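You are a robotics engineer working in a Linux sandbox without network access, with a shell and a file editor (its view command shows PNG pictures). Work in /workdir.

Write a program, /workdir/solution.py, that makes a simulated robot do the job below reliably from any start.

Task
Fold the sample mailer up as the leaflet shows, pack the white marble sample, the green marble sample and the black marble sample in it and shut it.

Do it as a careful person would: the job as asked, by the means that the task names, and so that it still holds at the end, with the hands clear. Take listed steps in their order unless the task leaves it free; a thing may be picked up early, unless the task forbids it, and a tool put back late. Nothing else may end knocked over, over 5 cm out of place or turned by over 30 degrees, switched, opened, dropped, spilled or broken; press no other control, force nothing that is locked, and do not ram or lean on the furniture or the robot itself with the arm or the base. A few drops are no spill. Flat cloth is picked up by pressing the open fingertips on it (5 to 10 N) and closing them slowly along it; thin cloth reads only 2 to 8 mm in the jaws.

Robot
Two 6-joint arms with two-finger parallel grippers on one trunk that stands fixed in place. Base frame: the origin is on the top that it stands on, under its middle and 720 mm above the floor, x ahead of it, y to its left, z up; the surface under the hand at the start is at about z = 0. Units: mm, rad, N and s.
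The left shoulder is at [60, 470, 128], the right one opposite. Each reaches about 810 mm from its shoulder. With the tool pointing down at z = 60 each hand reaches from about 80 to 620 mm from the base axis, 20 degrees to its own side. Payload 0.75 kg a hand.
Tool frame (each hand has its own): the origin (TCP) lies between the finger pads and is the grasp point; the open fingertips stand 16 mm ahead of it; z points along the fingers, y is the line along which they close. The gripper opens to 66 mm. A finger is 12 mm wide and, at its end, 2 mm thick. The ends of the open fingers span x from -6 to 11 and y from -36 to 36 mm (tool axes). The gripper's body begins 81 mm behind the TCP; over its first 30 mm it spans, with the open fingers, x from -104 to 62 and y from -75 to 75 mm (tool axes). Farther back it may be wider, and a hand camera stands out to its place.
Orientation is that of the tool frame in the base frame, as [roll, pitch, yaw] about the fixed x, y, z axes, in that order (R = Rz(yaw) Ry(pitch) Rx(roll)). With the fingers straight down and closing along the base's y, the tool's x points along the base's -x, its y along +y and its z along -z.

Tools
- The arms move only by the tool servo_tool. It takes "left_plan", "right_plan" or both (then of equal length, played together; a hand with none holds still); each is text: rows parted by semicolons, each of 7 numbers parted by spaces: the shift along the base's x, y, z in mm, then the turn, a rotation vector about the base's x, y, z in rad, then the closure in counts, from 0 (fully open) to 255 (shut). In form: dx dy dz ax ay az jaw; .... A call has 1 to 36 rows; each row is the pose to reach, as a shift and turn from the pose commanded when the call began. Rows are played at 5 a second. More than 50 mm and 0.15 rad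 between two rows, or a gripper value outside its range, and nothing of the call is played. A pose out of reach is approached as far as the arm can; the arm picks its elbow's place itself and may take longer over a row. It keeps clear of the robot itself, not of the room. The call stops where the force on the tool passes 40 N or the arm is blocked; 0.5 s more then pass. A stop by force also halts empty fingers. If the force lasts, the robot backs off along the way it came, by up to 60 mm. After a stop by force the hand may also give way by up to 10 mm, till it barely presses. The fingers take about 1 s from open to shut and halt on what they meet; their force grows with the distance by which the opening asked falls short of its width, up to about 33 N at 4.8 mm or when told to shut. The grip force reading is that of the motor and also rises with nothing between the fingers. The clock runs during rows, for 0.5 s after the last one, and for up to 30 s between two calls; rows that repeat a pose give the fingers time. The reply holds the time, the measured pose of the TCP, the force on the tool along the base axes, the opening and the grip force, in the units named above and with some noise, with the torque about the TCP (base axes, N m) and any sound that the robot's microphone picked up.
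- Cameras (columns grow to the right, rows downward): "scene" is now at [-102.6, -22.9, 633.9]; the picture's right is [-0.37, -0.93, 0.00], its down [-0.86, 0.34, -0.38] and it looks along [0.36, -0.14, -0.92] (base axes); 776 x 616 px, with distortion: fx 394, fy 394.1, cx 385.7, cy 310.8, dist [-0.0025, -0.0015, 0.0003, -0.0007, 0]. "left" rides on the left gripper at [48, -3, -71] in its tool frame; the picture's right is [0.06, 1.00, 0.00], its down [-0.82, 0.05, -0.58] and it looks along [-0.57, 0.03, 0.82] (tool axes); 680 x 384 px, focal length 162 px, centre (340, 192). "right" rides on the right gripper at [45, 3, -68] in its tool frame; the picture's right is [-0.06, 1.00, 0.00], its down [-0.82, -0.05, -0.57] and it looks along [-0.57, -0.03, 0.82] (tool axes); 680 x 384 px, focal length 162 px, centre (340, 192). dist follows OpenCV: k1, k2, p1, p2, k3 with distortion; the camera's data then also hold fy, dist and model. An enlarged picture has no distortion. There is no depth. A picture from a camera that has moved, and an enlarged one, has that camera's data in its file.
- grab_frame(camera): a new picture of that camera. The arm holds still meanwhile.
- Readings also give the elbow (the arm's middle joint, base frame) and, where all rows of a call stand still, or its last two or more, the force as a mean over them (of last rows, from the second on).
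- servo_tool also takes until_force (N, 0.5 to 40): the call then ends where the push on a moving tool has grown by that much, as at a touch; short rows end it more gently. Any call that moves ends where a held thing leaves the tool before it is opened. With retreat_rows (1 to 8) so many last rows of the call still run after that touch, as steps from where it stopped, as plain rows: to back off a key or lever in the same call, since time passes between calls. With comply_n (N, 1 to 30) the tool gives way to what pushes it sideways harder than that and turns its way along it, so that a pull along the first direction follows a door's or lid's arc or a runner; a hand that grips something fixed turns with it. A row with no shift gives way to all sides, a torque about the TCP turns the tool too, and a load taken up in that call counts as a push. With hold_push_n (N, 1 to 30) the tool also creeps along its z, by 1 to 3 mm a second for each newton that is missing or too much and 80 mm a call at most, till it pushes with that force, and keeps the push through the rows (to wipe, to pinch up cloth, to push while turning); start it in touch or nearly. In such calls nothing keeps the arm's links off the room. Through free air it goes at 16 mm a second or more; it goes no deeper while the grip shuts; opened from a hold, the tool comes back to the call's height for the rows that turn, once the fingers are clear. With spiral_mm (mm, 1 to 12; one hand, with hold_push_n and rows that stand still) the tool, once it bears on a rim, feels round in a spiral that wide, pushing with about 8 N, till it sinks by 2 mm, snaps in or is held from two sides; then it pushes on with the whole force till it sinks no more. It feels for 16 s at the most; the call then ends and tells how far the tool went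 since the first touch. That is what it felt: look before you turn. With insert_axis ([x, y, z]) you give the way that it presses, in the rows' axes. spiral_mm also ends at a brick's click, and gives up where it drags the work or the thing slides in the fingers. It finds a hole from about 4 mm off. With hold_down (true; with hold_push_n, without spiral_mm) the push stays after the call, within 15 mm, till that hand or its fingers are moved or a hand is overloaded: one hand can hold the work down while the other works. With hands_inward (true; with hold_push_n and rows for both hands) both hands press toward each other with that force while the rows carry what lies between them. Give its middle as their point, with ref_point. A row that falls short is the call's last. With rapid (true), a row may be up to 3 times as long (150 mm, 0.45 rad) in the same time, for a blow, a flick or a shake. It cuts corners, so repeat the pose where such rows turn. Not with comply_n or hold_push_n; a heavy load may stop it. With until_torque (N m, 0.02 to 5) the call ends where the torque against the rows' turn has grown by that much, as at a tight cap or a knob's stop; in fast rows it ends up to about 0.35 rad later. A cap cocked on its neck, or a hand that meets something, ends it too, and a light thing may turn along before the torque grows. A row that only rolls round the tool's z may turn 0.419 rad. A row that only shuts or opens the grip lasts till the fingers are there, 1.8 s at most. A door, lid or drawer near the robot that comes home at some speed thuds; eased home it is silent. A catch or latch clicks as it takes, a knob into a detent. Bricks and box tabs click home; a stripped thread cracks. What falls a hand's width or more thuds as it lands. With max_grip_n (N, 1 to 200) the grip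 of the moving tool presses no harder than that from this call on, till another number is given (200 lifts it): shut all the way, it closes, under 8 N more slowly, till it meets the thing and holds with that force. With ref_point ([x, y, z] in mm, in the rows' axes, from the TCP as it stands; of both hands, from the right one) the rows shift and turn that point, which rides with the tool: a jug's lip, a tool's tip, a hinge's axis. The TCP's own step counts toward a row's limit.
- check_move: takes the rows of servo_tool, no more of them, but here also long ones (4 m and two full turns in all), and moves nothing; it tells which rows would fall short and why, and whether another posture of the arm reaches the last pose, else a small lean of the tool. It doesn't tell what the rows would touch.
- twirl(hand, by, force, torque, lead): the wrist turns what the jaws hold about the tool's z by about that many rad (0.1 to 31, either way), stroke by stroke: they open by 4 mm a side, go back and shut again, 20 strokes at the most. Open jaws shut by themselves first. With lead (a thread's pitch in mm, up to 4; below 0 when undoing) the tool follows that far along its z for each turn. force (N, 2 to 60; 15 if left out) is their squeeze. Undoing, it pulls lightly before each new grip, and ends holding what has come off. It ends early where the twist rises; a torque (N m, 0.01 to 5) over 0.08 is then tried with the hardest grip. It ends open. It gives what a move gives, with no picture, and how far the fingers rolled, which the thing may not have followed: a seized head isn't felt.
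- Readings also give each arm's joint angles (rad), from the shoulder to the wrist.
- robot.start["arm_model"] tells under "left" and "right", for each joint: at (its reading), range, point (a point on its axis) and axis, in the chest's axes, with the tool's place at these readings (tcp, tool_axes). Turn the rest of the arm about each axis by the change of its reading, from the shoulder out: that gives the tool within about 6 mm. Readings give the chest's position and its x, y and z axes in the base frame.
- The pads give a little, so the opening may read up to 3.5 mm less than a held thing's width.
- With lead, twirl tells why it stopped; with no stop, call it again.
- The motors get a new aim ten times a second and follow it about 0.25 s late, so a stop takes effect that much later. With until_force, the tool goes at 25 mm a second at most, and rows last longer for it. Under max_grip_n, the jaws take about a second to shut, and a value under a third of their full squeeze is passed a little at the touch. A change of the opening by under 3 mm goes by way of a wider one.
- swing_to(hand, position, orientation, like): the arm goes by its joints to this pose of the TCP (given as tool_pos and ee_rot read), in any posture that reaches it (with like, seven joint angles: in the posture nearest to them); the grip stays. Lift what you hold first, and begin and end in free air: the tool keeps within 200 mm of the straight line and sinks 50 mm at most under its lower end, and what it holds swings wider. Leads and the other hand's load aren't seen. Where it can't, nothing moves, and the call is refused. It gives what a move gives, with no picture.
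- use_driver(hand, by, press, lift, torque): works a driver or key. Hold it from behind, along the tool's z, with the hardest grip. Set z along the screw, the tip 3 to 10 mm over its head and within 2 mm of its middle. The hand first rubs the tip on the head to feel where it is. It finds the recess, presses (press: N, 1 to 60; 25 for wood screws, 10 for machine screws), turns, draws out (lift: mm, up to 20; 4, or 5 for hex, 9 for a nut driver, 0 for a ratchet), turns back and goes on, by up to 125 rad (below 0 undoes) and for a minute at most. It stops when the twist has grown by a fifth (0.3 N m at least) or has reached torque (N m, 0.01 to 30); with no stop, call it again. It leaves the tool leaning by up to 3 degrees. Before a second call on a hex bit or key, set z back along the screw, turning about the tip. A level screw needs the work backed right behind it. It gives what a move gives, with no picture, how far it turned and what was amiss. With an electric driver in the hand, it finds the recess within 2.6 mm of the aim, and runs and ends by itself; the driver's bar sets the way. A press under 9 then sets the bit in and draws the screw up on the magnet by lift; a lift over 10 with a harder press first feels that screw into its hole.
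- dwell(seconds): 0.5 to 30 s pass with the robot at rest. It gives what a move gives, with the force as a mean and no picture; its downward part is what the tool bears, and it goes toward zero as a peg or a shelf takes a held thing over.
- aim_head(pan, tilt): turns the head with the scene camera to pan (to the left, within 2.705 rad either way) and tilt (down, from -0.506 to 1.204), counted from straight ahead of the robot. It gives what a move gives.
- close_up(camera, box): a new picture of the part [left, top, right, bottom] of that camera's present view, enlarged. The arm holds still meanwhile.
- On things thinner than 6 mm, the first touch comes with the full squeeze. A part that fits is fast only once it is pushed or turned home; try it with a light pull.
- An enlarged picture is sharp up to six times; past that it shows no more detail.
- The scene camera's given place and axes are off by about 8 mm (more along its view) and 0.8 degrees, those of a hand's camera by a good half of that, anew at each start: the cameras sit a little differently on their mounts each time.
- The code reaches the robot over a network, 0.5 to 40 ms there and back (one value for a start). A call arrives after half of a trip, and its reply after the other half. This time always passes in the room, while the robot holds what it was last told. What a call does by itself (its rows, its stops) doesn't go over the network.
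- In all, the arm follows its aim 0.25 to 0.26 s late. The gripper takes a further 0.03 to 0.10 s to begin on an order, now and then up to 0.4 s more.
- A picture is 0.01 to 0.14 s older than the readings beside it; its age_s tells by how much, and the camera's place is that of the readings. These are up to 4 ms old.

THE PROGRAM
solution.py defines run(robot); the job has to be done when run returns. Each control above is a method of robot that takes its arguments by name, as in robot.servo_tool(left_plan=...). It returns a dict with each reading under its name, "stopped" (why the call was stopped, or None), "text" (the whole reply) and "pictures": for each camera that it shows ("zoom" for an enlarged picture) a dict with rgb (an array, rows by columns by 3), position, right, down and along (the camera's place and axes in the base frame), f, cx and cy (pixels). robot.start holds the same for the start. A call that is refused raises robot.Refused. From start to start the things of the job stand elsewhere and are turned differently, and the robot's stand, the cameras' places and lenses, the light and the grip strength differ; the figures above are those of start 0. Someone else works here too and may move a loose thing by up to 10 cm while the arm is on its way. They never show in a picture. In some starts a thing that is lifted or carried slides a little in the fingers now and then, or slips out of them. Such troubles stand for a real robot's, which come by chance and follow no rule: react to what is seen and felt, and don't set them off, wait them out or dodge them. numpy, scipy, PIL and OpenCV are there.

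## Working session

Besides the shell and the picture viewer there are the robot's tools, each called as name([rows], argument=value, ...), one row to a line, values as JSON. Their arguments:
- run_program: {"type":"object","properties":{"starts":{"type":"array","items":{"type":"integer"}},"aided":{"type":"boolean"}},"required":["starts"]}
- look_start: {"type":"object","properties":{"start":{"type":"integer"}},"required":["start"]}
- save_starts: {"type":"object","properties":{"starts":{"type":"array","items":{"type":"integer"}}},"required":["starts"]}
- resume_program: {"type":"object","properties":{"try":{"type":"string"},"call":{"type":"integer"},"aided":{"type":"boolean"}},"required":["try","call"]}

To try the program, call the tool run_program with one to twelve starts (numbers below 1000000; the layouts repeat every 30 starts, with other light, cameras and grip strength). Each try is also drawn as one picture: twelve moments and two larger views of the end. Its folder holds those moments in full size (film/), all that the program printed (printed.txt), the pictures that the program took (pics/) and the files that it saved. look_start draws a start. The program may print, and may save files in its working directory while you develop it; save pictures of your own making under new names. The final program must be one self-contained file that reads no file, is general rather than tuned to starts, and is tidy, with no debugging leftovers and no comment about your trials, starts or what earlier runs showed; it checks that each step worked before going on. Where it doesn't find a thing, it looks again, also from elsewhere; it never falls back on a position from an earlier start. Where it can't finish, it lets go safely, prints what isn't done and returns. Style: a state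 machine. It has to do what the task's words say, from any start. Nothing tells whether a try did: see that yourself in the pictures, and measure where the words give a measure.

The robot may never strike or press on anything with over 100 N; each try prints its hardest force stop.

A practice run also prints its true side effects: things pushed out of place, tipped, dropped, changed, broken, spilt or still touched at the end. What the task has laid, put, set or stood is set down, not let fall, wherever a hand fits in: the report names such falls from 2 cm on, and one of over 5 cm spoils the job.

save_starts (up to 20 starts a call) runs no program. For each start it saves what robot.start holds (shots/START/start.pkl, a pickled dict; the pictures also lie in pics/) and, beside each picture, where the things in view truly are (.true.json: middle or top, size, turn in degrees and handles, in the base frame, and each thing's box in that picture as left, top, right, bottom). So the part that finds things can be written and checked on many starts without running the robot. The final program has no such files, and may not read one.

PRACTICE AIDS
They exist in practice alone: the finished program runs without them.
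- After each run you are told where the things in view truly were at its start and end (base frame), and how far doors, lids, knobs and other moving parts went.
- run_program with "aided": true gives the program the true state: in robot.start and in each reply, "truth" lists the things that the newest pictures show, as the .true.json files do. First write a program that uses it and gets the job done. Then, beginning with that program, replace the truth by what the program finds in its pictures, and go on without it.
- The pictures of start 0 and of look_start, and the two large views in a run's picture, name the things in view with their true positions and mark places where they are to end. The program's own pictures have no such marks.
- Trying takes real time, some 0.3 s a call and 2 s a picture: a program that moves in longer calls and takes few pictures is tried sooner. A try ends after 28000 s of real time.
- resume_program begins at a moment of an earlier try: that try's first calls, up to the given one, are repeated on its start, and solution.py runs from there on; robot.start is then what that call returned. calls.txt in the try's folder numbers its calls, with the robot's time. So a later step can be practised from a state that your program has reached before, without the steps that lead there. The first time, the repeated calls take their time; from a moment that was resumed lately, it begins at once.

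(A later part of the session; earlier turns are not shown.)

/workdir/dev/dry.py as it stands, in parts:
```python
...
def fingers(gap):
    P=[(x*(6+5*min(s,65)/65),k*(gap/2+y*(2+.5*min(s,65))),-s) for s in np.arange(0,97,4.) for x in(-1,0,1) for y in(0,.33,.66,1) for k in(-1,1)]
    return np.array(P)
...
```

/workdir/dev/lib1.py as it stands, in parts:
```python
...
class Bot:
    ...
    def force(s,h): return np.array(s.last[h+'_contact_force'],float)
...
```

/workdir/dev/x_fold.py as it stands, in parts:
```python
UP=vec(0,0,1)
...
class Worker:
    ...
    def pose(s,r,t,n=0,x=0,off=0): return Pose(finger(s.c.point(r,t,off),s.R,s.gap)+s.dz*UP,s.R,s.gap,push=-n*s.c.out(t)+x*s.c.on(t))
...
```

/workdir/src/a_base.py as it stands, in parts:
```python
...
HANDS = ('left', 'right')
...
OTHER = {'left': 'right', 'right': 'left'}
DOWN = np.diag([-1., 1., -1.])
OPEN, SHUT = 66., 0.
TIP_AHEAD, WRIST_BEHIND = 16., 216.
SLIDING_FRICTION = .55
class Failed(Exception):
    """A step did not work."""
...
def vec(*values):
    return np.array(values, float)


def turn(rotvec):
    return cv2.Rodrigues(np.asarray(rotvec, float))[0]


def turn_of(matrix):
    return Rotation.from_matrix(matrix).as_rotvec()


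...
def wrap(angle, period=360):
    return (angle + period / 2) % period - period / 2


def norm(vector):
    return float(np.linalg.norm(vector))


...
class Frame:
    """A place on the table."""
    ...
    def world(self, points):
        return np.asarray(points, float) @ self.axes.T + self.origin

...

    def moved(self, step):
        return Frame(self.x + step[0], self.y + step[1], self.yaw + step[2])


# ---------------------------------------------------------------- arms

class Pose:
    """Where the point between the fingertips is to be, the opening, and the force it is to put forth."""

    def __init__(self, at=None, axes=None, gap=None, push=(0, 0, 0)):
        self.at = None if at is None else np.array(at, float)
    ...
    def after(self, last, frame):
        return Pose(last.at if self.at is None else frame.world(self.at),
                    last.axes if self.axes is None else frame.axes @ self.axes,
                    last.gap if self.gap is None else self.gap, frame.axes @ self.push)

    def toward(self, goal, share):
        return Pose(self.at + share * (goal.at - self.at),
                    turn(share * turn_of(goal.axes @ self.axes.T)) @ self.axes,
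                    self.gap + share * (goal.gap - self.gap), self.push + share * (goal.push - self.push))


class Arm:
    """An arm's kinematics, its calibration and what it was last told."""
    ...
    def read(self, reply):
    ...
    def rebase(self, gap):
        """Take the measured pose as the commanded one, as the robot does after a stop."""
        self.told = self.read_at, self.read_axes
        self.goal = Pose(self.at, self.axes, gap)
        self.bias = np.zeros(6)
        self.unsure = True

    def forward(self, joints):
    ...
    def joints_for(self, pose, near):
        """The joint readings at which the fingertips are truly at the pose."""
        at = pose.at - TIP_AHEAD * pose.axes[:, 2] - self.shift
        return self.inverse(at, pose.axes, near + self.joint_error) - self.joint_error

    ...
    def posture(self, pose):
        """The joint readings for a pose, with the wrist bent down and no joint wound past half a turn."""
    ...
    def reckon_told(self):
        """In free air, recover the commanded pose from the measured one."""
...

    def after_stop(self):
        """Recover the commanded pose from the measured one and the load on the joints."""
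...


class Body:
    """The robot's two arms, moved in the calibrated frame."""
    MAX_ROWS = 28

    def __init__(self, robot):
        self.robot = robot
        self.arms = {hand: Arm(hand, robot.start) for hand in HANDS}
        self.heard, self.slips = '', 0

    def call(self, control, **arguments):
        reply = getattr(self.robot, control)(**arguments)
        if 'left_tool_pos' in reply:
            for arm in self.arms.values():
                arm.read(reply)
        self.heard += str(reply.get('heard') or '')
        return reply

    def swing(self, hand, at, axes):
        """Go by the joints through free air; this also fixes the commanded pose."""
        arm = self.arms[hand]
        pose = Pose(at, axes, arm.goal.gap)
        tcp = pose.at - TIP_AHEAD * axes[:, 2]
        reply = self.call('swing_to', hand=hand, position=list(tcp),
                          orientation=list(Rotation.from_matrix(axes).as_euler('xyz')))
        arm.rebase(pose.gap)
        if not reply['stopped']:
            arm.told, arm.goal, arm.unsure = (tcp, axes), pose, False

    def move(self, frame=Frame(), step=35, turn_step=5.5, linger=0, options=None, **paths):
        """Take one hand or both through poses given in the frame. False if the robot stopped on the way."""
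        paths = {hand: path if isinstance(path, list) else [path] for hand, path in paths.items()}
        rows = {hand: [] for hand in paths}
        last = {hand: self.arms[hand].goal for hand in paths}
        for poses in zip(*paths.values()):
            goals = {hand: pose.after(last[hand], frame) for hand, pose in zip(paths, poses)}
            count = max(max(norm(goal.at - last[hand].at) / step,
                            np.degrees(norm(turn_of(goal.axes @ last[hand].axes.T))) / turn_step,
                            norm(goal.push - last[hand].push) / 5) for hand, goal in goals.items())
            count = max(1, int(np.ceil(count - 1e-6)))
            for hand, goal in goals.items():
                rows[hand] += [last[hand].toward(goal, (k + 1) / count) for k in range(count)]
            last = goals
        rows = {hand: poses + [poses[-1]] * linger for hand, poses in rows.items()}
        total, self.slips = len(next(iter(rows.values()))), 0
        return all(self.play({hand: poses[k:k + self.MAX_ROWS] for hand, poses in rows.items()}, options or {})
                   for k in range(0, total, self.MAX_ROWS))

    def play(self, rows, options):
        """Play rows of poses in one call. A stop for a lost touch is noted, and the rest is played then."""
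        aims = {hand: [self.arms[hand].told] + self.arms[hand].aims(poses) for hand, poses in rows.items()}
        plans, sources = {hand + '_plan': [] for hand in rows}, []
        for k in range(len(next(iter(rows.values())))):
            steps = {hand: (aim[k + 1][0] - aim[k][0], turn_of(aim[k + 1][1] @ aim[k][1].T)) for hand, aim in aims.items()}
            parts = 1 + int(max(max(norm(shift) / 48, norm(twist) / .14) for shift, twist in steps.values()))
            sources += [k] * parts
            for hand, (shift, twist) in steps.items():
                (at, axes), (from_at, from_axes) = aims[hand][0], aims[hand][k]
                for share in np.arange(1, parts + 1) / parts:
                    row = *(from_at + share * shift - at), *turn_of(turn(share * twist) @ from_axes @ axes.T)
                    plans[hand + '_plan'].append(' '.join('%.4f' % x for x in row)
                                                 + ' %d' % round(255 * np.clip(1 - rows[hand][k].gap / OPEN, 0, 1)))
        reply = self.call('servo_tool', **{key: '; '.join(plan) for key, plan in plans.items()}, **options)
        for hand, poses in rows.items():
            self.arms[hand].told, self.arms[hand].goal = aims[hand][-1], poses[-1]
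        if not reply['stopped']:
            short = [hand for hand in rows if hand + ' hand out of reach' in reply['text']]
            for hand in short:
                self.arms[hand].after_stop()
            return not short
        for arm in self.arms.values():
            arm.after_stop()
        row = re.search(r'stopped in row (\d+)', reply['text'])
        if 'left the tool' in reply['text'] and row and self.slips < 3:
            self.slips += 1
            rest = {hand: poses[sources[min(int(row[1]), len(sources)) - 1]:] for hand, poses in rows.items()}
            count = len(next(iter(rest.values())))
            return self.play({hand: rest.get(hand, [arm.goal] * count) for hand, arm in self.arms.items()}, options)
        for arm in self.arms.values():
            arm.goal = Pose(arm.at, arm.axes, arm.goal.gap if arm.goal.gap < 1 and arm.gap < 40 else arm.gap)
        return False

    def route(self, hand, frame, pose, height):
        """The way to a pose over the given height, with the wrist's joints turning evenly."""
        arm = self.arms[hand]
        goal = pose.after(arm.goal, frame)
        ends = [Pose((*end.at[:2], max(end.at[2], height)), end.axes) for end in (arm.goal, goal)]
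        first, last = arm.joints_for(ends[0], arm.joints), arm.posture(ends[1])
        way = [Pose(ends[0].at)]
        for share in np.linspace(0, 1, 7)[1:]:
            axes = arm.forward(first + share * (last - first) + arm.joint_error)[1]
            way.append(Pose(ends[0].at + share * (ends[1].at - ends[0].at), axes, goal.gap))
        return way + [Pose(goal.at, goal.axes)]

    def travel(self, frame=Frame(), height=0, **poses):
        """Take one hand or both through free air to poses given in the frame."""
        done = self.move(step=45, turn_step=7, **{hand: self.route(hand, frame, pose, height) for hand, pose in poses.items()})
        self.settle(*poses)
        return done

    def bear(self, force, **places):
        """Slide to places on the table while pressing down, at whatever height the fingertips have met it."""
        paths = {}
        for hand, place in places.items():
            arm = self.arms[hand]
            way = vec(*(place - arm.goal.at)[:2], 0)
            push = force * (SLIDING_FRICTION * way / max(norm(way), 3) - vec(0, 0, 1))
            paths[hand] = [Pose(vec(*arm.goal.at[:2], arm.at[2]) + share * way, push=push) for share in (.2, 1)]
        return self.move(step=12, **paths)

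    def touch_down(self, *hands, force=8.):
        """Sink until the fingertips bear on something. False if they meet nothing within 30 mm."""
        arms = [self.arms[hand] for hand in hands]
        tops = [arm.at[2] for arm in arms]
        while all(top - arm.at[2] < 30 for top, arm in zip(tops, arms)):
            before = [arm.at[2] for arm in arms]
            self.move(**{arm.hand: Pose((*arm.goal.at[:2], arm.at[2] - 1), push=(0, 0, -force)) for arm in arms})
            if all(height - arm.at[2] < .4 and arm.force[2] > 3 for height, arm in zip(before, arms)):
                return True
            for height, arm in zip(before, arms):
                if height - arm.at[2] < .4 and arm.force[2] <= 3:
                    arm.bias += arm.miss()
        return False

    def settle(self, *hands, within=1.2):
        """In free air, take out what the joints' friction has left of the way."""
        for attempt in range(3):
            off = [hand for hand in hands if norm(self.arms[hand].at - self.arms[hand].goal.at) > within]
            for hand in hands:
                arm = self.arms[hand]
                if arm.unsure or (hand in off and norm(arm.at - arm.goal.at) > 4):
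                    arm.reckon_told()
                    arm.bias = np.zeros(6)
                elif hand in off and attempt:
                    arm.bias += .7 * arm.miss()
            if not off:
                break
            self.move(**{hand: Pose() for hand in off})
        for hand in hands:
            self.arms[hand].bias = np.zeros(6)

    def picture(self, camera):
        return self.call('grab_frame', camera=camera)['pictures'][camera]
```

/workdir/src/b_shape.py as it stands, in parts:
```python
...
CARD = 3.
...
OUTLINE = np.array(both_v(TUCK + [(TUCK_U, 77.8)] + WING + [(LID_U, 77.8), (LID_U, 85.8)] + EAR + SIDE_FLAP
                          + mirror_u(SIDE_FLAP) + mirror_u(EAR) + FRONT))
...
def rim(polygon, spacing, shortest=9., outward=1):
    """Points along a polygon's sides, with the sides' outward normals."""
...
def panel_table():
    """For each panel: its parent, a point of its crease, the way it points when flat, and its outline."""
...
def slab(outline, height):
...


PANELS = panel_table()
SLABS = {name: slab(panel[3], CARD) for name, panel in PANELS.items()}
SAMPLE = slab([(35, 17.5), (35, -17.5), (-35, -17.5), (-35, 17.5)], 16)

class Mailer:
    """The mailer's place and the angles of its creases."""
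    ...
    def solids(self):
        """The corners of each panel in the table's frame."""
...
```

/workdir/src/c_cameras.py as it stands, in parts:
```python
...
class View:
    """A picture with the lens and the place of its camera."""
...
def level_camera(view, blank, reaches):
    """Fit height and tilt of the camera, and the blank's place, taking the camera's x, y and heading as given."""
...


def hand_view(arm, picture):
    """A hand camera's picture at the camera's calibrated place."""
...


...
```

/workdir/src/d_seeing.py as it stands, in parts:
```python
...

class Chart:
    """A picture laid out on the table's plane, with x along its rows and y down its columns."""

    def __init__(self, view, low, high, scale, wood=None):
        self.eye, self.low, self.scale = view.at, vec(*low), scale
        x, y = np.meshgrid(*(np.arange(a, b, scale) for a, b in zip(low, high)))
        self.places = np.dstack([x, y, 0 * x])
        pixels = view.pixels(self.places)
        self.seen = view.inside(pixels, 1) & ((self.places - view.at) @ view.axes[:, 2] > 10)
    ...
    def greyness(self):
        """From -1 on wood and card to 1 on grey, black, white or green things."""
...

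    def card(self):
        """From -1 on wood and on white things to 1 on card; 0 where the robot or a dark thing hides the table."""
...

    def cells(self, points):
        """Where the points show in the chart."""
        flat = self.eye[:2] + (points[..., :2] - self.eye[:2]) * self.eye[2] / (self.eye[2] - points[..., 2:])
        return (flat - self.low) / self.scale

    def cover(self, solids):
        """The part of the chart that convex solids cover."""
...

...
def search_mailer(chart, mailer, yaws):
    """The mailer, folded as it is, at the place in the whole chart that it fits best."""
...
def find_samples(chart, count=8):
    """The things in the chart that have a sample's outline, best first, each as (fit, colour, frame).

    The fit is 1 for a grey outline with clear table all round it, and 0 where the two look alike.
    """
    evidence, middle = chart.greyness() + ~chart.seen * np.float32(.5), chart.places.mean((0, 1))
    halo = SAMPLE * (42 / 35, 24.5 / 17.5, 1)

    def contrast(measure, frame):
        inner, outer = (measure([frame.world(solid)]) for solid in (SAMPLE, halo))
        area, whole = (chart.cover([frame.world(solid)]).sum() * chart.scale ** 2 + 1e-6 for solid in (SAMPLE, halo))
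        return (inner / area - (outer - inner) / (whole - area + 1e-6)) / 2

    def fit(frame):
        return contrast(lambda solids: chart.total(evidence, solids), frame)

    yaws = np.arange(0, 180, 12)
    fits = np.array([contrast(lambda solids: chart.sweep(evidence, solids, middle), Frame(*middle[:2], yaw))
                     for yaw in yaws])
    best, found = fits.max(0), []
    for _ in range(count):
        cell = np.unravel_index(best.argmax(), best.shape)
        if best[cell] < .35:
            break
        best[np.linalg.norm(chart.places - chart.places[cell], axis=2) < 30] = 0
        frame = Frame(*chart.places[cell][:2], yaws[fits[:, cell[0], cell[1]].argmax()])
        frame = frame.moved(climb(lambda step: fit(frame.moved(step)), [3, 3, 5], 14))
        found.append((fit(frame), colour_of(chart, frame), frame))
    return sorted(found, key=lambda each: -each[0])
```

View /workdir/view/a.png

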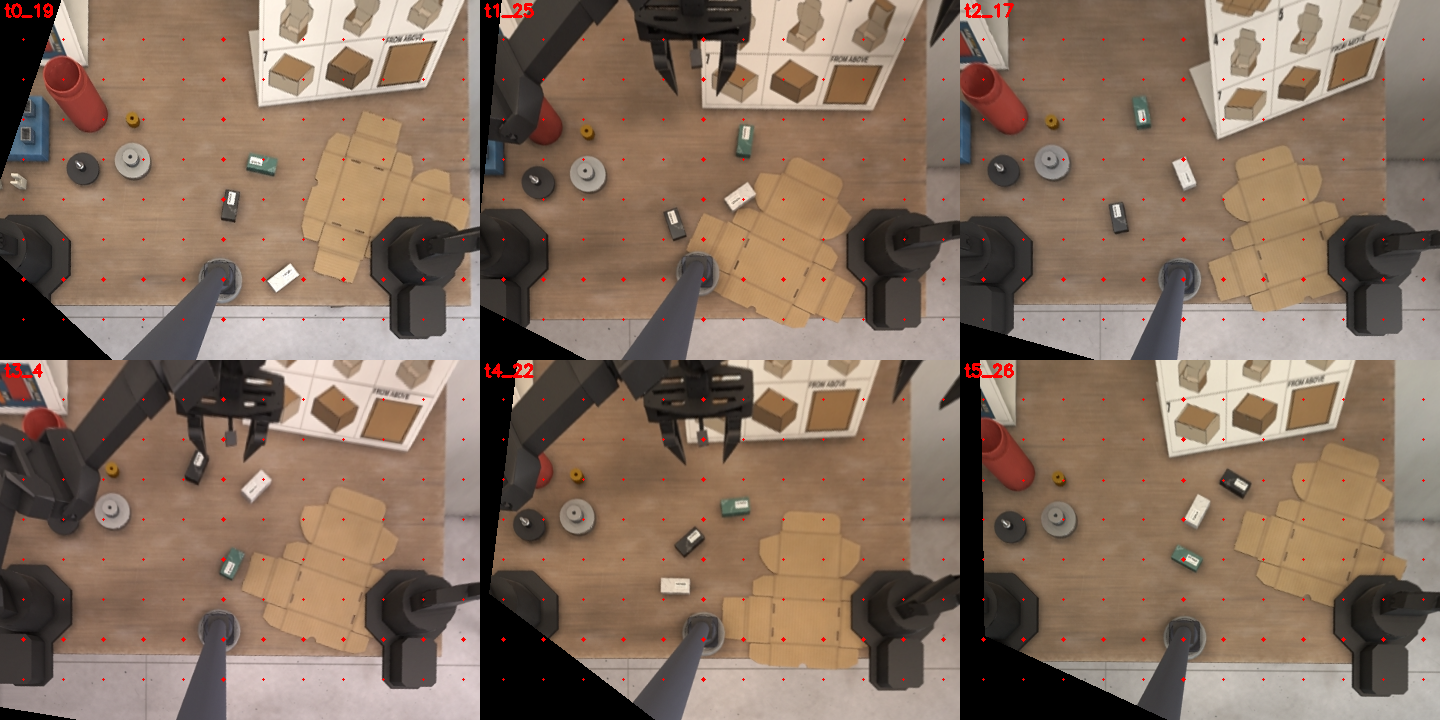

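```bash
cd /workdir; python3 - <<'E'
import re
p='src/a_base.py'; s=open(p).read()
s=s.replace('''DOWN = np.diag([-1., 1., -1.])
''','''UP, DOWN = np.array([0., 0., 1.]), np.diag([-1., 1., -1.])
''')
s=s.replace('''    def moved(self, step):
        return Frame(self.x + step[0], self.y + step[1], self.yaw + step[2])
''','''    def moved(self, step):
        return Frame(self.x + step[0], self.y + step[1], self.yaw + step[2])

    def step_to(self, goal):
        return vec(goal.x - self.x, goal.y - self.y, wrap(goal.yaw - self.yaw))

    def near(self, goal, distance, angle=180):
        step = self.step_to(goal)
        return norm(step[:2]) <= distance and abs(step[2]) <= angle
''')
a=s.index('class Body:')
s=s[:a]+'''class Body:
    """The robot's two arms, moved in the calibrated frame. A move that is stopped raises Failed."""
    MAX_ROWS = 28

    def __init__(self, robot):
        self.robot = robot
        self.arms = {hand: Arm(hand, robot.start) for hand in HANDS}
        self.heard = ''

    def call(self, control, **arguments):
        try:
            reply = getattr(self.robot, control)(**arguments)
        except self.robot.Refused as refusal:
            raise Failed('the robot refused %s: %s' % (control, refusal))
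        if 'left_tool_pos' in reply:
            for arm in self.arms.values():
                arm.read(reply)
        self.heard += str(reply.get('heard') or '')
        return reply

    def picture(self, camera):
        return self.call('grab_frame', camera=camera)['pictures'][camera]

    def wait(self, seconds):
        self.call('dwell', seconds=seconds)

    def swing(self, hand, pose):
        """Go by the joints through free air; this also fixes the commanded pose."""
        arm = self.arms[hand]
        gap, tcp = arm.goal.gap, pose.at - TIP_AHEAD * pose.axes[:, 2]
        reply = self.call('swing_to', hand=hand, position=list(tcp),
                          orientation=list(Rotation.from_matrix(pose.axes).as_euler('xyz')))
        arm.rebase(gap)
        if reply['stopped']:
            raise Failed('the %s arm was stopped on its way' % hand)
        arm.told, arm.goal, arm.unsure = (tcp, pose.axes), Pose(pose.at, pose.axes, gap), False

    def move(self, frame=Frame(), step=35, turn_step=5.5, linger=0, squeeze=None, **paths):
        """Take one hand or both through poses given in the frame, and linger for so many rows at the last."""
        paths = {hand: path if isinstance(path, list) else [path] for hand, path in paths.items()}
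        rows = {hand: [] for hand in paths}
        last = {hand: self.arms[hand].goal for hand in paths}
        for poses in zip(*paths.values()):
            goals = {hand: pose.after(last[hand], frame) for hand, pose in zip(paths, poses)}
            count = max(max(norm(goal.at - last[hand].at) / step,
                            np.degrees(norm(turn_of(goal.axes @ last[hand].axes.T))) / turn_step,
                            norm(goal.push - last[hand].push) / 5) for hand, goal in goals.items())
            count = max(1, int(np.ceil(count - 1e-6)))
            for hand, goal in goals.items():
                rows[hand] += [last[hand].toward(goal, (k + 1) / count) for k in range(count)]
            last = goals
        rows = {hand: poses + [poses[-1]] * linger for hand, poses in rows.items()}
        for k in range(0, len(next(iter(rows.values()))), self.MAX_ROWS):
            self.play({hand: poses[k:k + self.MAX_ROWS] for hand, poses in rows.items()},
                      {'max_grip_n': squeeze} if squeeze else {})

    def play(self, rows, options, restarts=3):
        """Play rows of poses in one call. If the call ends because the fingers lost touch, play the rest anew."""
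        aims = {hand: [self.arms[hand].told] + self.arms[hand].aims(poses) for hand, poses in rows.items()}
        plans, sources = {hand + '_plan': [] for hand in rows}, []
        for k in range(len(next(iter(rows.values())))):
            steps = {hand: (aim[k + 1][0] - aim[k][0], turn_of(aim[k + 1][1] @ aim[k][1].T))
                     for hand, aim in aims.items()}
            parts = 1 + int(max(max(norm(shift) / 48, norm(twist) / .14) for shift, twist in steps.values()))
            sources += [k] * parts
            for hand, (shift, twist) in steps.items():
                (at, axes), (from_at, from_axes) = aims[hand][0], aims[hand][k]
                jaw = round(255 * np.clip(1 - rows[hand][k].gap / OPEN, 0, 1))
                for share in np.arange(1, parts + 1) / parts:
                    row = *(from_at + share * shift - at), *turn_of(turn(share * twist) @ from_axes @ axes.T)
                    plans[hand + '_plan'].append(' '.join('%.4f' % x for x in row) + ' %d' % jaw)
        reply = self.call('servo_tool', **{key: '; '.join(plan) for key, plan in plans.items()}, **options)
        for hand, poses in rows.items():
            self.arms[hand].told, self.arms[hand].goal = aims[hand][-1], poses[-1]
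        for hand, arm in self.arms.items():
            if reply['stopped'] or hand + ' hand out of reach' in reply['text']:
                arm.after_stop()
        if not reply['stopped']:
            return
        row = re.search(r'stopped in row (\\d+)', reply['text'])
        if 'left the tool' in reply['text'] and row and restarts:
            rest = {hand: poses[sources[min(int(row[1]), len(sources)) - 1]:] for hand, poses in rows.items()}
            count = len(next(iter(rest.values())))
            rest = {hand: rest.get(hand, [arm.goal] * count) for hand, arm in self.arms.items()}
            return self.play(rest, options, restarts - 1)
        for arm in self.arms.values():
            arm.goal = Pose(arm.at, arm.axes, SHUT if arm.goal.gap < 1 and arm.gap < 40 else arm.gap)
        raise Failed('a hand was stopped: %s' % reply['stopped'])

    def route(self, hand, frame, pose, height):
        """The way to a pose over the given height, with the wrist's joints turning evenly."""
        arm = self.arms[hand]
        goal = pose.after(arm.goal, frame)
        ends = [Pose((*end.at[:2], max(end.at[2], height)), end.axes) for end in (arm.goal, goal)]
        first, last = arm.joints_for(ends[0], arm.joints), arm.posture(ends[1])
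        way = [Pose(ends[0].at)]
        for share in np.linspace(0, 1, 7)[1:]:
            axes = arm.forward(first + share * (last - first) + arm.joint_error)[1]
            way.append(Pose(ends[0].at + share * (ends[1].at - ends[0].at), axes, goal.gap))
        return way + [Pose(goal.at, goal.axes)]

    def travel(self, frame=Frame(), height=0, exact=True, **poses):
        """Take one hand or both through free air to poses given in the frame."""
        self.move(step=45, turn_step=7, **{hand: self.route(hand, frame, pose, height) for hand, pose in poses.items()})
        if exact:
            self.settle(*poses)

    def settle(self, *hands, within=1.2):
        """In free air, take out what the joints' friction has left of the way."""
        for attempt in range(3):
            off = [hand for hand in hands if norm(self.arms[hand].at - self.arms[hand].goal.at) > within]
            for hand in hands:
                arm = self.arms[hand]
                if arm.unsure or (hand in off and norm(arm.at - arm.goal.at) > 4):
                    arm.reckon_told()
                    arm.bias = np.zeros(6)
                elif hand in off and attempt:
                    arm.bias += .7 * arm.miss()
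            if not off:
                break
            self.move(**{hand: Pose() for hand in off})
        for hand in hands:
            self.arms[hand].bias = np.zeros(6)

    def touch_down(self, *hands, force=8.):
        """Sink until the fingertips, or what they hold, bear on something."""
        arms = [self.arms[hand] for hand in hands]
        tops = [arm.at[2] for arm in arms]
        for _ in range(30):
            before = [arm.at[2] for arm in arms]
            self.move(**{arm.hand: Pose((*arm.goal.at[:2], arm.at[2] - 1), push=-force * UP) for arm in arms})
            still = [arm for height, arm in zip(before, arms) if height - arm.at[2] < .4]
            if len(still) == len(arms) and all(arm.force[2] > 3 for arm in arms):
                for arm in arms:
                    arm.bias = np.zeros(6)
                return
            for arm in still:
                if arm.force[2] <= 3:
                    arm.bias += arm.miss()
            if any(top - arm.at[2] > 40 for top, arm in zip(tops, arms)):
                break
        raise Failed('the fingers met nothing to bear on')

    def press(self, hand, force):
        """Press down where the fingertips are."""
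        arm = self.arms[hand]
        self.move(linger=1, **{hand: Pose((*arm.goal.at[:2], arm.at[2]), push=-force * UP)})

    def rub(self, force, **goals):
        """Slide to poses while pressing down, at whatever height the fingertips have met the table."""
        paths = {}
        for hand, goal in goals.items():
            arm = self.arms[hand]
            way = vec(*(goal.at - arm.goal.at)[:2], 0)
            push = force * (SLIDING_FRICTION * way / max(norm(way), 3) - UP)
            paths[hand] = [Pose(vec(*arm.goal.at[:2], arm.at[2]) + share * way, axes, push=push)
                           for share, axes in ((.2, None), (1, goal.axes))]
        self.move(step=12, **paths)

    def lift(self, height, *hands):
        """Stop pressing and rise by so much."""
        self.move(**{hand: [Pose(), Pose(self.arms[hand].goal.at + height * UP)] for hand in hands})

    def draw_back(self, hand, distance):
        """Retreat along the fingers."""
        goal = self.arms[hand].goal
        self.move(**{hand: Pose(goal.at - distance * goal.axes[:, 2])})
'''
open(p,'w').write(s)
E
cat >> src/d_seeing.py <<'E'


class Eyes:
    """The cameras, with what has been learnt about the scene camera's mount."""
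    PANS, TILT = (0, -.35, .35), 1.1
    TABLE = (-200, -640), (620, 440)

    def __init__(self, body):
        self.body, self.shift, self.twist = body, np.zeros(3), np.eye(3)
        self.view = self.wood = self.pan = None

    def scene_view(self, picture):
        given = View(picture)
        return View(picture, given.at + given.axes @ self.shift, given.axes @ self.twist)

    def overview(self, pan=0):
        """A chart of the whole table."""
        if pan != self.pan:
            self.body.call('aim_head', pan=pan, tilt=self.TILT)
        self.pan, self.view = pan, self.scene_view(self.body.picture('scene'))
        chart = Chart(self.view, *self.TABLE, 4)
        self.wood = chart.wood
        return chart

    def close_view(self, points, pan=0):
        """An enlarged picture of the part of the scene in which the points lie."""
        if pan != self.pan:
            self.overview(pan)
        size, pixels = vec(*self.view.rgb.shape[1::-1]) - 1, self.view.pixels(points)
        half = size * min(.5, (np.ptp(pixels, axis=0) / size).max() / 2 + .015)
        middle = np.clip((pixels.min(0) + pixels.max(0)) / 2, half, size - half)
        reply = self.body.call('close_up', camera='scene', box=[int(x) for x in (*(middle - half), *(middle + half))])
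        return self.scene_view(reply['pictures']['zoom'])

    def close_chart(self, points, scale, pan=0):
        view = self.close_view(points, pan)
        flat = on_table(view.at, points)
        return Chart(view, flat.min(0) - 10, flat.max(0) + 10, scale, self.wood)

    def hand_chart(self, hand, points, scale):
        view = hand_view(self.body.arms[hand], self.body.picture(hand))
        flat = on_table(view.at, points)
        return Chart(view, flat.min(0), flat.max(0), scale)

    def level(self, blank):
        """Learn the scene camera's height and tilt from the flat blank. Returns the blank's place."""
        view = self.close_view(blank.world(slab(1.1 * OUTLINE, CARD)))
        fitted, blank, agree = level_camera(view, blank, (22, 12, 6, 3, 2, 2))
        if agree < 120:
            raise Failed('the edges of the blank are not to be seen')
        given = View(view.picture)
        self.shift, self.twist = (fitted.at - given.at) @ given.axes, given.axes.T @ fitted.axes
        self.view = self.scene_view(self.view.picture)
        return blank

    def samples(self, colours):
        """Where the samples of these colours lie. Those not seen at once are sought with the head turned."""
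        found = {}
        for pan in self.PANS:
            for fit, colour, frame in find_samples(self.close_chart(block(-70, 590, -300, 380), 2, pan), 10):
                if fit > .74 and colour in colours:
                    found.setdefault(colour, frame)
            if len(found) == len(colours):
                return found
        raise Failed('the %s sample is not to be seen' % ' and the '.join(set(colours) - set(found)))
E
python3 - <<'E'
p='/workdir/src/d_seeing.py'; s=open(p).read()
s=s.replace('''class Chart:''','''def on_table(eye, points):
    """Where the lines from the eye through the points meet the table."""
    return eye[:2] + (points[..., :2] - eye[:2]) * eye[2] / (eye[2] - points[..., 2:])


class Chart:''')
s=s.replace('''        flat = self.eye[:2] + (points[..., :2] - self.eye[:2]) * self.eye[2] / (self.eye[2] - points[..., 2:])
        return (flat - self.low) / self.scale
''','''        return (on_table(self.eye, points) - self.low) / self.scale
''')
s=s.replace("axis=2) < 30] = 0","axis=2) < 38] = 0")
open(p,'w').write(s)
p='/workdir/src/b_shape.py'; s=open(p).read()
s=s.replace('''PANELS = panel_table()''','''def block(low_u, high_u, low_v, high_v, height=0):
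    return slab([(low_u, low_v), (low_u, high_v), (high_u, high_v), (high_u, low_v)], height)


PANELS = panel_table()''')
s=s.replace("SAMPLE = slab([(35, 17.5), (35, -17.5), (-35, -17.5), (-35, 17.5)], 16)","SAMPLE = block(-35, 35, -17.5, 17.5, 16)")
open(p,'w').write(s)
E
cat > src/e_room.py <<'E'


# ---------------------------------------------------------------- room on the table

POLE, MOUNT = 30., 190.
HAND_CORNERS = np.array([(x, y, -97) for x in (-30, 30) for y in (-75, -35, 0, 35, 75)]
                        + [(x, y, -100) for x in (-104, -70, 62) for y in (-25, 25)] + [(0, 0, -WRIST_BEHIND)], float)
GRIPS = np.array([(u, side * v, 0) for side in (1, -1) for u, v in (
    (0, 182), (0, 117), (-30, 55), (30, 55), (40, 0), (85, 60), (-85, 60), (150, 50), (195, 50), (178, 100),
    (250, 40), (85, 112), (-85, 112))], float)


def lattice(low_u, high_u, low_v, high_v):
    return [(u, v, 0) for u in np.linspace(low_u, high_u, 2 + (high_u - low_u) // 25)
            for v in np.linspace(low_v, high_v, 2 + (high_v - low_v) // 25)]


BLANK_RIM = slab(rim(OUTLINE, 20, 5)[0], 0)[::2]
ROOM_FOR_WALLS = np.vstack([BLANK_RIM, lattice(280, 420, -30, 30)])
ROOM_FOR_SIDES = np.array(lattice(-60, 60, -215, 215) + lattice(-60, 0, 215, 350) + lattice(60, 160, -200, 130))


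class Room:
    """How far each place on the table is from the things that have no part in the job."""

    def __init__(self, chart, solids, arms):
        self.low, self.scale = chart.low, chart.scale
        own = cv2.dilate(chart.cover(solids), np.ones((9, 9))) > 0
        for arm in arms.values():
            own |= np.linalg.norm(chart.places[..., :2] - arm.points[0][:2], axis=2) < MOUNT
        own |= (chart.places[..., 0] < 70) & (chart.places[..., 1] < 170) | (chart.places[..., 1] < -480)
        taken = ((chart.greyness() > 0) | (chart.card() > 0) | ~chart.seen) & ~own
        taken = cv2.morphologyEx(taken.astype(np.uint8), cv2.MORPH_OPEN, np.ones((3, 3)))
        taken = cv2.morphologyEx(taken, cv2.MORPH_CLOSE, np.ones((5, 5)))
        outside, inside = (cv2.distanceTransform(mask, cv2.DIST_L2, 5) for mask in (1 - taken, taken))
        self.distance = (outside - inside) * chart.scale

    def clearance(self, points):
        cells = np.round((points[..., :2] - self.low) / self.scale).astype(int)
        cells = np.clip(cells, 0, np.array(self.distance.shape[::-1]) - 1)
        return self.distance[cells[..., 1], cells[..., 0]]

    def crowding(self, points, margin=12):
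        """By how much the points come nearer to other things than the margin."""
        return max(0., margin - float(self.clearance(points).min()))

    def place_for(self, points, wish, shifts):
        """The place near the wished one at which the points are clear of other things."""
        steps = [vec(x, y, yaw) for x in shifts[0] for y in shifts[1] for yaw in shifts[2]]
        return wish.moved(min(steps, key=lambda step: 8 * self.crowding(wish.moved(step).world(points))
                              + norm(step * (1, 1, 3))))

    def parking(self):
        """Three free places for the samples, side by side and left of where the mailer is folded."""
        spots = [Frame(x, 266, 90) for x in (-2, 58, 118)]
        return [self.place_for(SAMPLE * (1, 1.6, 0), spot, ([0], range(-16, 25, 8), [0])) for spot in spots]

    def middle(self, others):
        """A free place between the arms, away from the other places given."""
        spots = [Frame(x, y) for x in range(200, 301, 25) for y in range(-10, 91, 25)]
        return max(spots, key=lambda spot: min(110, self.clearance(spot.origin),
                                               *(norm(spot.origin - other.origin) for other in others))
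                   - .1 * norm(spot.origin - (230, 40, 0)))

    def strain(self, arm, pose):
        """0 for a pose that the arm takes with ease; more near its joints' ends, the robot's pole or other things."""
        joints = arm.posture(pose)
        at, axes, _ = arm.forward(joints + arm.joint_error)
        miss = norm(at + arm.shift + TIP_AHEAD * axes[:, 2] - pose.at)
        spare = min((joints - arm.range[:, 0]).min(), (arm.range[:, 1] - joints).min())
        stretch = norm((pose.at - WRIST_BEHIND * pose.axes[:, 2] - arm.points[0])[:2])
        corners = pose.at + HAND_CORNERS @ pose.axes.T
        from_pole = np.linalg.norm(corners[:, :2], axis=1).min() - POLE
        return (10 * max(0, miss - 2) + 150 * max(0, .3 - spare) + max(0, stretch - 550) + max(0, 35 - from_pole)
                + .25 * self.crowding(corners, 0))

    def way_for_blank(self, arms, start, goal):
        """The next place to slide the blank to: the goal, or one from which it gets there past other things."""
        def cost(stops):
            legs = list(zip(stops, stops[1:]))
            if not all(grips_for(arms, *leg) for leg in legs):
                return np.inf
            swept = np.array([frame.world(BLANK_RIM) for leg in legs for frame in between(*leg, 8)[1:]])
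            turned_alone = sum(abs(a.step_to(b)[2]) for a, b in legs if len(grips_for(arms, a, b)) < 2)
            return 10 * self.crowding(swept) + 5 * turned_alone + sum(60 + norm(a.step_to(b) * (1, 1, 2)) for a, b in legs)

        ways = [[start, goal]] + [[start, Frame(x, y, start.yaw + share * start.step_to(goal)[2]), goal]
                                  for x in range(60, 261, 40) for y in range(-170, 1, 40) for share in (0, .35, .7)
                                  if not start.near(Frame(x, y), 35) or share]
        return min(ways, key=cost)[1]


def between(start, goal, steps):
    return [start.moved(share * start.step_to(goal)) for share in np.linspace(0, 1, steps + 1)]


def grips_for(arms, start, goal):
    """Where on the flat blank each hand should press to slide it: two hands if they can, else the right one."""
    ways = np.array([frame.world(GRIPS) for frame in between(start, goal, 4)])[..., :2]
    usable = {}
    for hand, arm in arms.items():
        shoulder = arm.points[0][:2]
        reach = np.linalg.norm(ways - shoulder, axis=-1)
        nearest = np.clip((shoulder - ways) @ shoulder / reach ** 2, 0, 1)[..., None] * (ways - shoulder) + shoulder
        usable[hand] = np.flatnonzero(((reach > 230) & (reach < 570) & (np.linalg.norm(nearest, axis=-1) > 105)
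                                       & (np.linalg.norm(ways, axis=-1) > 135) & (ways[..., 0] > -30)).all(0))
    apart = (ways[:, usable['left'], None, 1] - ways[:, None, usable['right'], 1]).min(0)
    if (apart > 190).any():
        left, right = np.unravel_index(np.where(apart > 190, np.abs(apart - 260), np.inf).argmin(), apart.shape)
        return {'left': GRIPS[usable['left'][left]], 'right': GRIPS[usable['right'][right]]}
    central = [grip for grip in GRIPS[usable['right']] if norm(grip - (40, 0, 0)) < 130]
    return {'right': min(central, key=lambda grip: norm(grip - (40, 0, 0)))} if central else {}
E
cat > dev/t_room.py <<'E'
import pickle,json,glob,time,sys
for f in ('a_base','b_shape','c_cameras','d_seeing','e_room'): exec(open(f'/workdir/src/{f}.py').read())
np.set_printoptions(precision=0,suppress=True)
for k,s in enumerate(map(int,sys.argv[1:]) if sys.argv[1:] else range(30)):
    st=pickle.load(open(f'/workdir/shots/{s}/start.pkl','rb')); v=View(st['pictures']['scene']); arms={h:Arm(h,st) for h in HANDS}
    c=Chart(v,*Eyes.TABLE,4); m=search_mailer(c,Mailer(Frame()),range(-180,180,8))
    T=json.load(open(f'/workdir/shots/{s}/pics/000_scene.true.json')); T=T if isinstance(T,list) else T['things']
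    S=[Frame(*t['centre'][:2],t['yaw']) for t in T if t['name']=='marble sample']
    if st['left_tool_pos'][1]<200: print(s,'arm in the way'); continue
    r=Room(c,m.solids()+[F.world(SAMPLE) for F in S],arms); t0=time.time()
    A=r.place_for(ROOM_FOR_WALLS,Frame(200,15,40),(range(-16,17,8),range(-48,17,8),range(-15,6,5)))
    B=r.place_for(ROOM_FOR_SIDES,Frame(210,0,0),(range(-20,21,5),range(-30,21,10),[0]))
    f=lambda F:'(%.0f,%.0f,%.0f)'%(F.x,F.y,wrap(F.yaw)); way=[m.frame]; o=[]
    for i in range(4):
        n=r.way_for_blank(arms,way[-1],A); g=grips_for(arms,way[-1],n); o.append('%s %s c%.0f'%(' '.join('%s%s'%(h[0],x[:2]) for h,x in g.items()),f(n),r.crowding(np.array([F.world(BLANK_RIM) for F in between(way[-1],n,8)[1:]])))); way.append(n)
        if n is A: break
    print(s,'A',f(A),r.crowding(A.world(ROOM_FOR_WALLS))//1,'B',f(B),r.crowding(B.world(ROOM_FOR_SIDES))//1,[p.y for p in r.parking()],f(m.frame),' | '.join(o),'%.1fs'%(time.time()-t0))
    im=(c.rgb[...,::-1]*c.seen[...,None]).astype(np.uint8); im[r.distance<0]=im[r.distance<0]//2+np.uint8([0,0,120]); im=cv2.resize(im,None,fx=2,fy=2)
    for F,P,col in [(A,ROOM_FOR_WALLS,(255,0,0)),(B,ROOM_FOR_SIDES,(0,255,0))]+[(F,BLANK_RIM,(0,255,255)) for F in way[1:-1]]:
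        for p in c.cells(F.world(P)): cv2.circle(im,(int(2*p[0]),int(2*p[1])),1,col,-1)
    cv2.imwrite(f'/tmp/r{s:02d}.png',np.ascontiguousarray(im.transpose(1,0,2)[::-1,::-1]))
E
python3 dev/t_room.py
```

```text
0 arm in the wayTraceback (most recent call last):
  File "/workdir/dev/t_room.py", line 15, in <module>
    n=r.way_for_blank(arms,way[-1],A); g=grips_for(arms,way[-1],n); o.append('%s %s c%.0f'%(' '.join('%s%s'%(h[0],x[:2]) for h,x in g.items()),f(n),r.crowding(np.array([F.world(BLANK_RIM) for F in between(way[-1],n,8)[1:]])))); way.append(n)
  File "<string>", line 90, in way_for_blank
  File "<string>", line 81, in cost
  File "<string>", line 81, in <genexpr>
  File "<string>", line 107, in grips_for
ValueError: operands could not be broadcast together with shapes (0,5,1) (5,1,1) 
```

```bash
cd /workdir; python3 - <<'E'
p='/workdir/src/e_room.py'; s=open(p).read()
s=s.replace("    apart = (ways[:, usable['left'], None, 1] - ways[:, None, usable['right'], 1]).min(0)\n","    lefts, rights = (ways[..., 1][:, usable[hand]] for hand in HANDS)\n    apart = (lefts[:, :, None] - rights[:, None, :]).min(0)\n")
open(p,'w').write(s)
E
python3 dev/t_room.py
```

```text
0 arm in the way
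1 A (200,15,40) 0.0 B (210,0,0) 0.0 [np.float64(266.0), np.float64(266.0), np.float64(266.0)] (72,-252,4) r[30. 55.] (100,-170,4) c0 | l[178. 100.] r[  85. -112.] (200,15,40) c0 0.3s
2 A (200,15,40) 0.0 B (210,0,0) 0.0 [np.float64(266.0), np.float64(266.0), np.float64(266.0)] (68,-248,-4) r[30. 55.] (100,-130,-4) c0 | l[ 85. 112.] r[ -85. -112.] (200,15,40) c0 0.2s
3 A (200,15,40) 0.0 B (210,0,0) 0.0 [np.float64(266.0), np.float64(266.0), np.float64(266.0)] (56,-212,12) l[178. 100.] r[ 178. -100.] (100,-130,12) c0 | l[178. 100.] r[   0. -117.] (200,15,40) c0 0.3s
4 arm in the way
5 A (200,15,40) 0.0 B (210,0,0) 0.0 [np.float64(266.0), np.float64(266.0), np.float64(266.0)] (196,-336,-12) r[30. 55.] (180,-170,-12) c0 | l[  0. 182.] r[-85. -60.] (200,15,40) c0 0.3s
6 A (200,15,40) 0.0 B (210,0,0) 0.0 [np.float64(266.0), np.float64(266.0), np.float64(266.0)] (108,-256,-20) l[  0. 182.] r[195. -50.] (140,-130,1) c0 | l[  0. 182.] r[-85. -60.] (200,15,40) c0 0.3s
7 A (200,15,40) 0.0 B (210,0,0) 0.0 [np.float64(266.0), np.float64(266.0), np.float64(266.0)] (148,-284,4) r[30. 55.] (140,-130,4) c0 | l[  0. 182.] r[-85. -60.] (200,15,40) c0 0.2s
8 A (200,15,40) 0.0 B (210,0,0) 0.0 [np.float64(266.0), np.float64(266.0), np.float64(266.0)] (204,-260,4) l[  0. 182.] r[  85. -112.] (180,-130,17) c0 | l[178. 100.] r[   0. -117.] (200,15,40) c0 0.2s
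9 A (200,15,40) 0.0 B (210,0,0) 0.0 [np.float64(266.0), np.float64(266.0), np.float64(266.0)] (188,-256,-36) r[40.  0.] (100,-130,-36) c0 | l[  0. 182.] r[   0. -117.] (200,15,40) c0 0.2s
10 arm in the way
11 A (200,15,40) 0.0 B (210,0,0) 0.0 [np.float64(274.0), np.float64(266.0), np.float64(266.0)] (108,-304,4) r[85. 60.] (100,-50,4) c0 | l[195.  50.] r[   0. -182.] (200,15,40) c0 0.3s
12 A (200,15,40) 0.0 B (210,0,0) 0.0 [np.float64(266.0), np.float64(266.0), np.float64(266.0)] (68,-232,-20) r[85. 60.] (60,-90,-20) c0 | l[  0. 182.] r[   0. -117.] (200,15,40) c0 0.3s
13 A (200,15,40) 0.0 B (210,0,0) 0.0 [np.float64(266.0), np.float64(266.0), np.float64(266.0)] (92,-224,12) r[40.  0.] (140,-130,12) c0 | l[178. 100.] r[   0. -117.] (200,15,40) c0 0.3s
14 A (200,15,40) 0.0 B (210,0,0) 0.0 [np.float64(266.0), np.float64(266.0), np.float64(266.0)] (48,-284,-12) r[85. 60.] (60,-90,-12) c0 | l[ 85. 112.] r[   0. -117.] (200,15,40) c0 0.3s
15 arm in the way
16 A (200,15,40) 0.0 B (210,0,0) 0.0 [np.float64(266.0), np.float64(266.0), np.float64(266.0)] (204,-236,-36) r[40.  0.] (220,-130,-36) c0 | l[  0. 182.] r[   0. -117.] (200,15,40) c0 0.3s
17 A (192,15,35) 0.0 B (190,-20,0) 6.0 [np.float64(266.0), np.float64(266.0), np.float64(266.0)] (60,-284,20) r[150.  50.] (60,-130,20) c0 | l[178. 100.] r[   0. -117.] (192,15,35) c1 0.2s
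18 arm in the way
19 A (208,-17,25) 0.0 B (190,-20,0) 0.0 [np.float64(266.0), np.float64(266.0), np.float64(266.0)] (204,-336,-108) r[  0. 117.] (60,-50,-61) c0 | l[  0. 182.] r[  85. -112.] (208,-17,25) c3 0.2s
20 A (200,15,40) 0.0 B (210,0,0) 0.0 [np.float64(258.0), np.float64(266.0), np.float64(266.0)] (76,-252,28) r[40.  0.] (200,15,40) c0 0.1s
21 A (200,15,40) 0.0 B (210,0,0) 0.0 [np.float64(282.0), np.float64(266.0), np.float64(266.0)] (104,-232,-12) l[  0. 182.] r[150. -50.] (180,-90,6) c0 | l[150.  50.] r[   0. -182.] (200,15,40) c0 0.2s
22 arm in the way
23 A (200,15,40) 0.0 B (210,0,0) 0.0 [np.float64(266.0), np.float64(266.0), np.float64(266.0)] (176,-292,-28) r[30. 55.] (140,-170,-28) c0 | l[  0. 182.] r[ -85. -112.] (200,15,40) c0 0.3s
24 A (200,15,40) 0.0 B (210,0,0) 0.0 [np.float64(266.0), np.float64(266.0), np.float64(266.0)] (72,-284,-20) r[30. 55.] (100,-170,-20) c0 | l[  0. 182.] r[ -85. -112.] (200,15,40) c0 0.2s
25 arm in the way
26 A (200,15,40) 0.0 B (210,0,0) 0.0 [np.float64(266.0), np.float64(266.0), np.float64(266.0)] (212,-340,-20) r[30. 55.] (100,-90,-20) c0 | l[  0. 182.] r[ -85. -112.] (200,15,40) c0 0.3s
27 A (200,15,40) 0.0 B (210,0,0) 0.0 [np.float64(266.0), np.float64(266.0), np.float64(266.0)] (144,-288,-12) r[30. 55.] (180,-170,-12) c0 | l[  0. 182.] r[-85. -60.] (200,15,40) c0 0.2s
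28 arm in the way
29 A (200,15,40) 0.0 B (210,0,0) 0.0 [np.float64(266.0), np.float64(266.0), np.float64(266.0)] (60,-296,-4) r[85. 60.] (60,-130,-4) c0 | l[178. 100.] r[  85. -112.] (200,15,40) c0 0.2s
```

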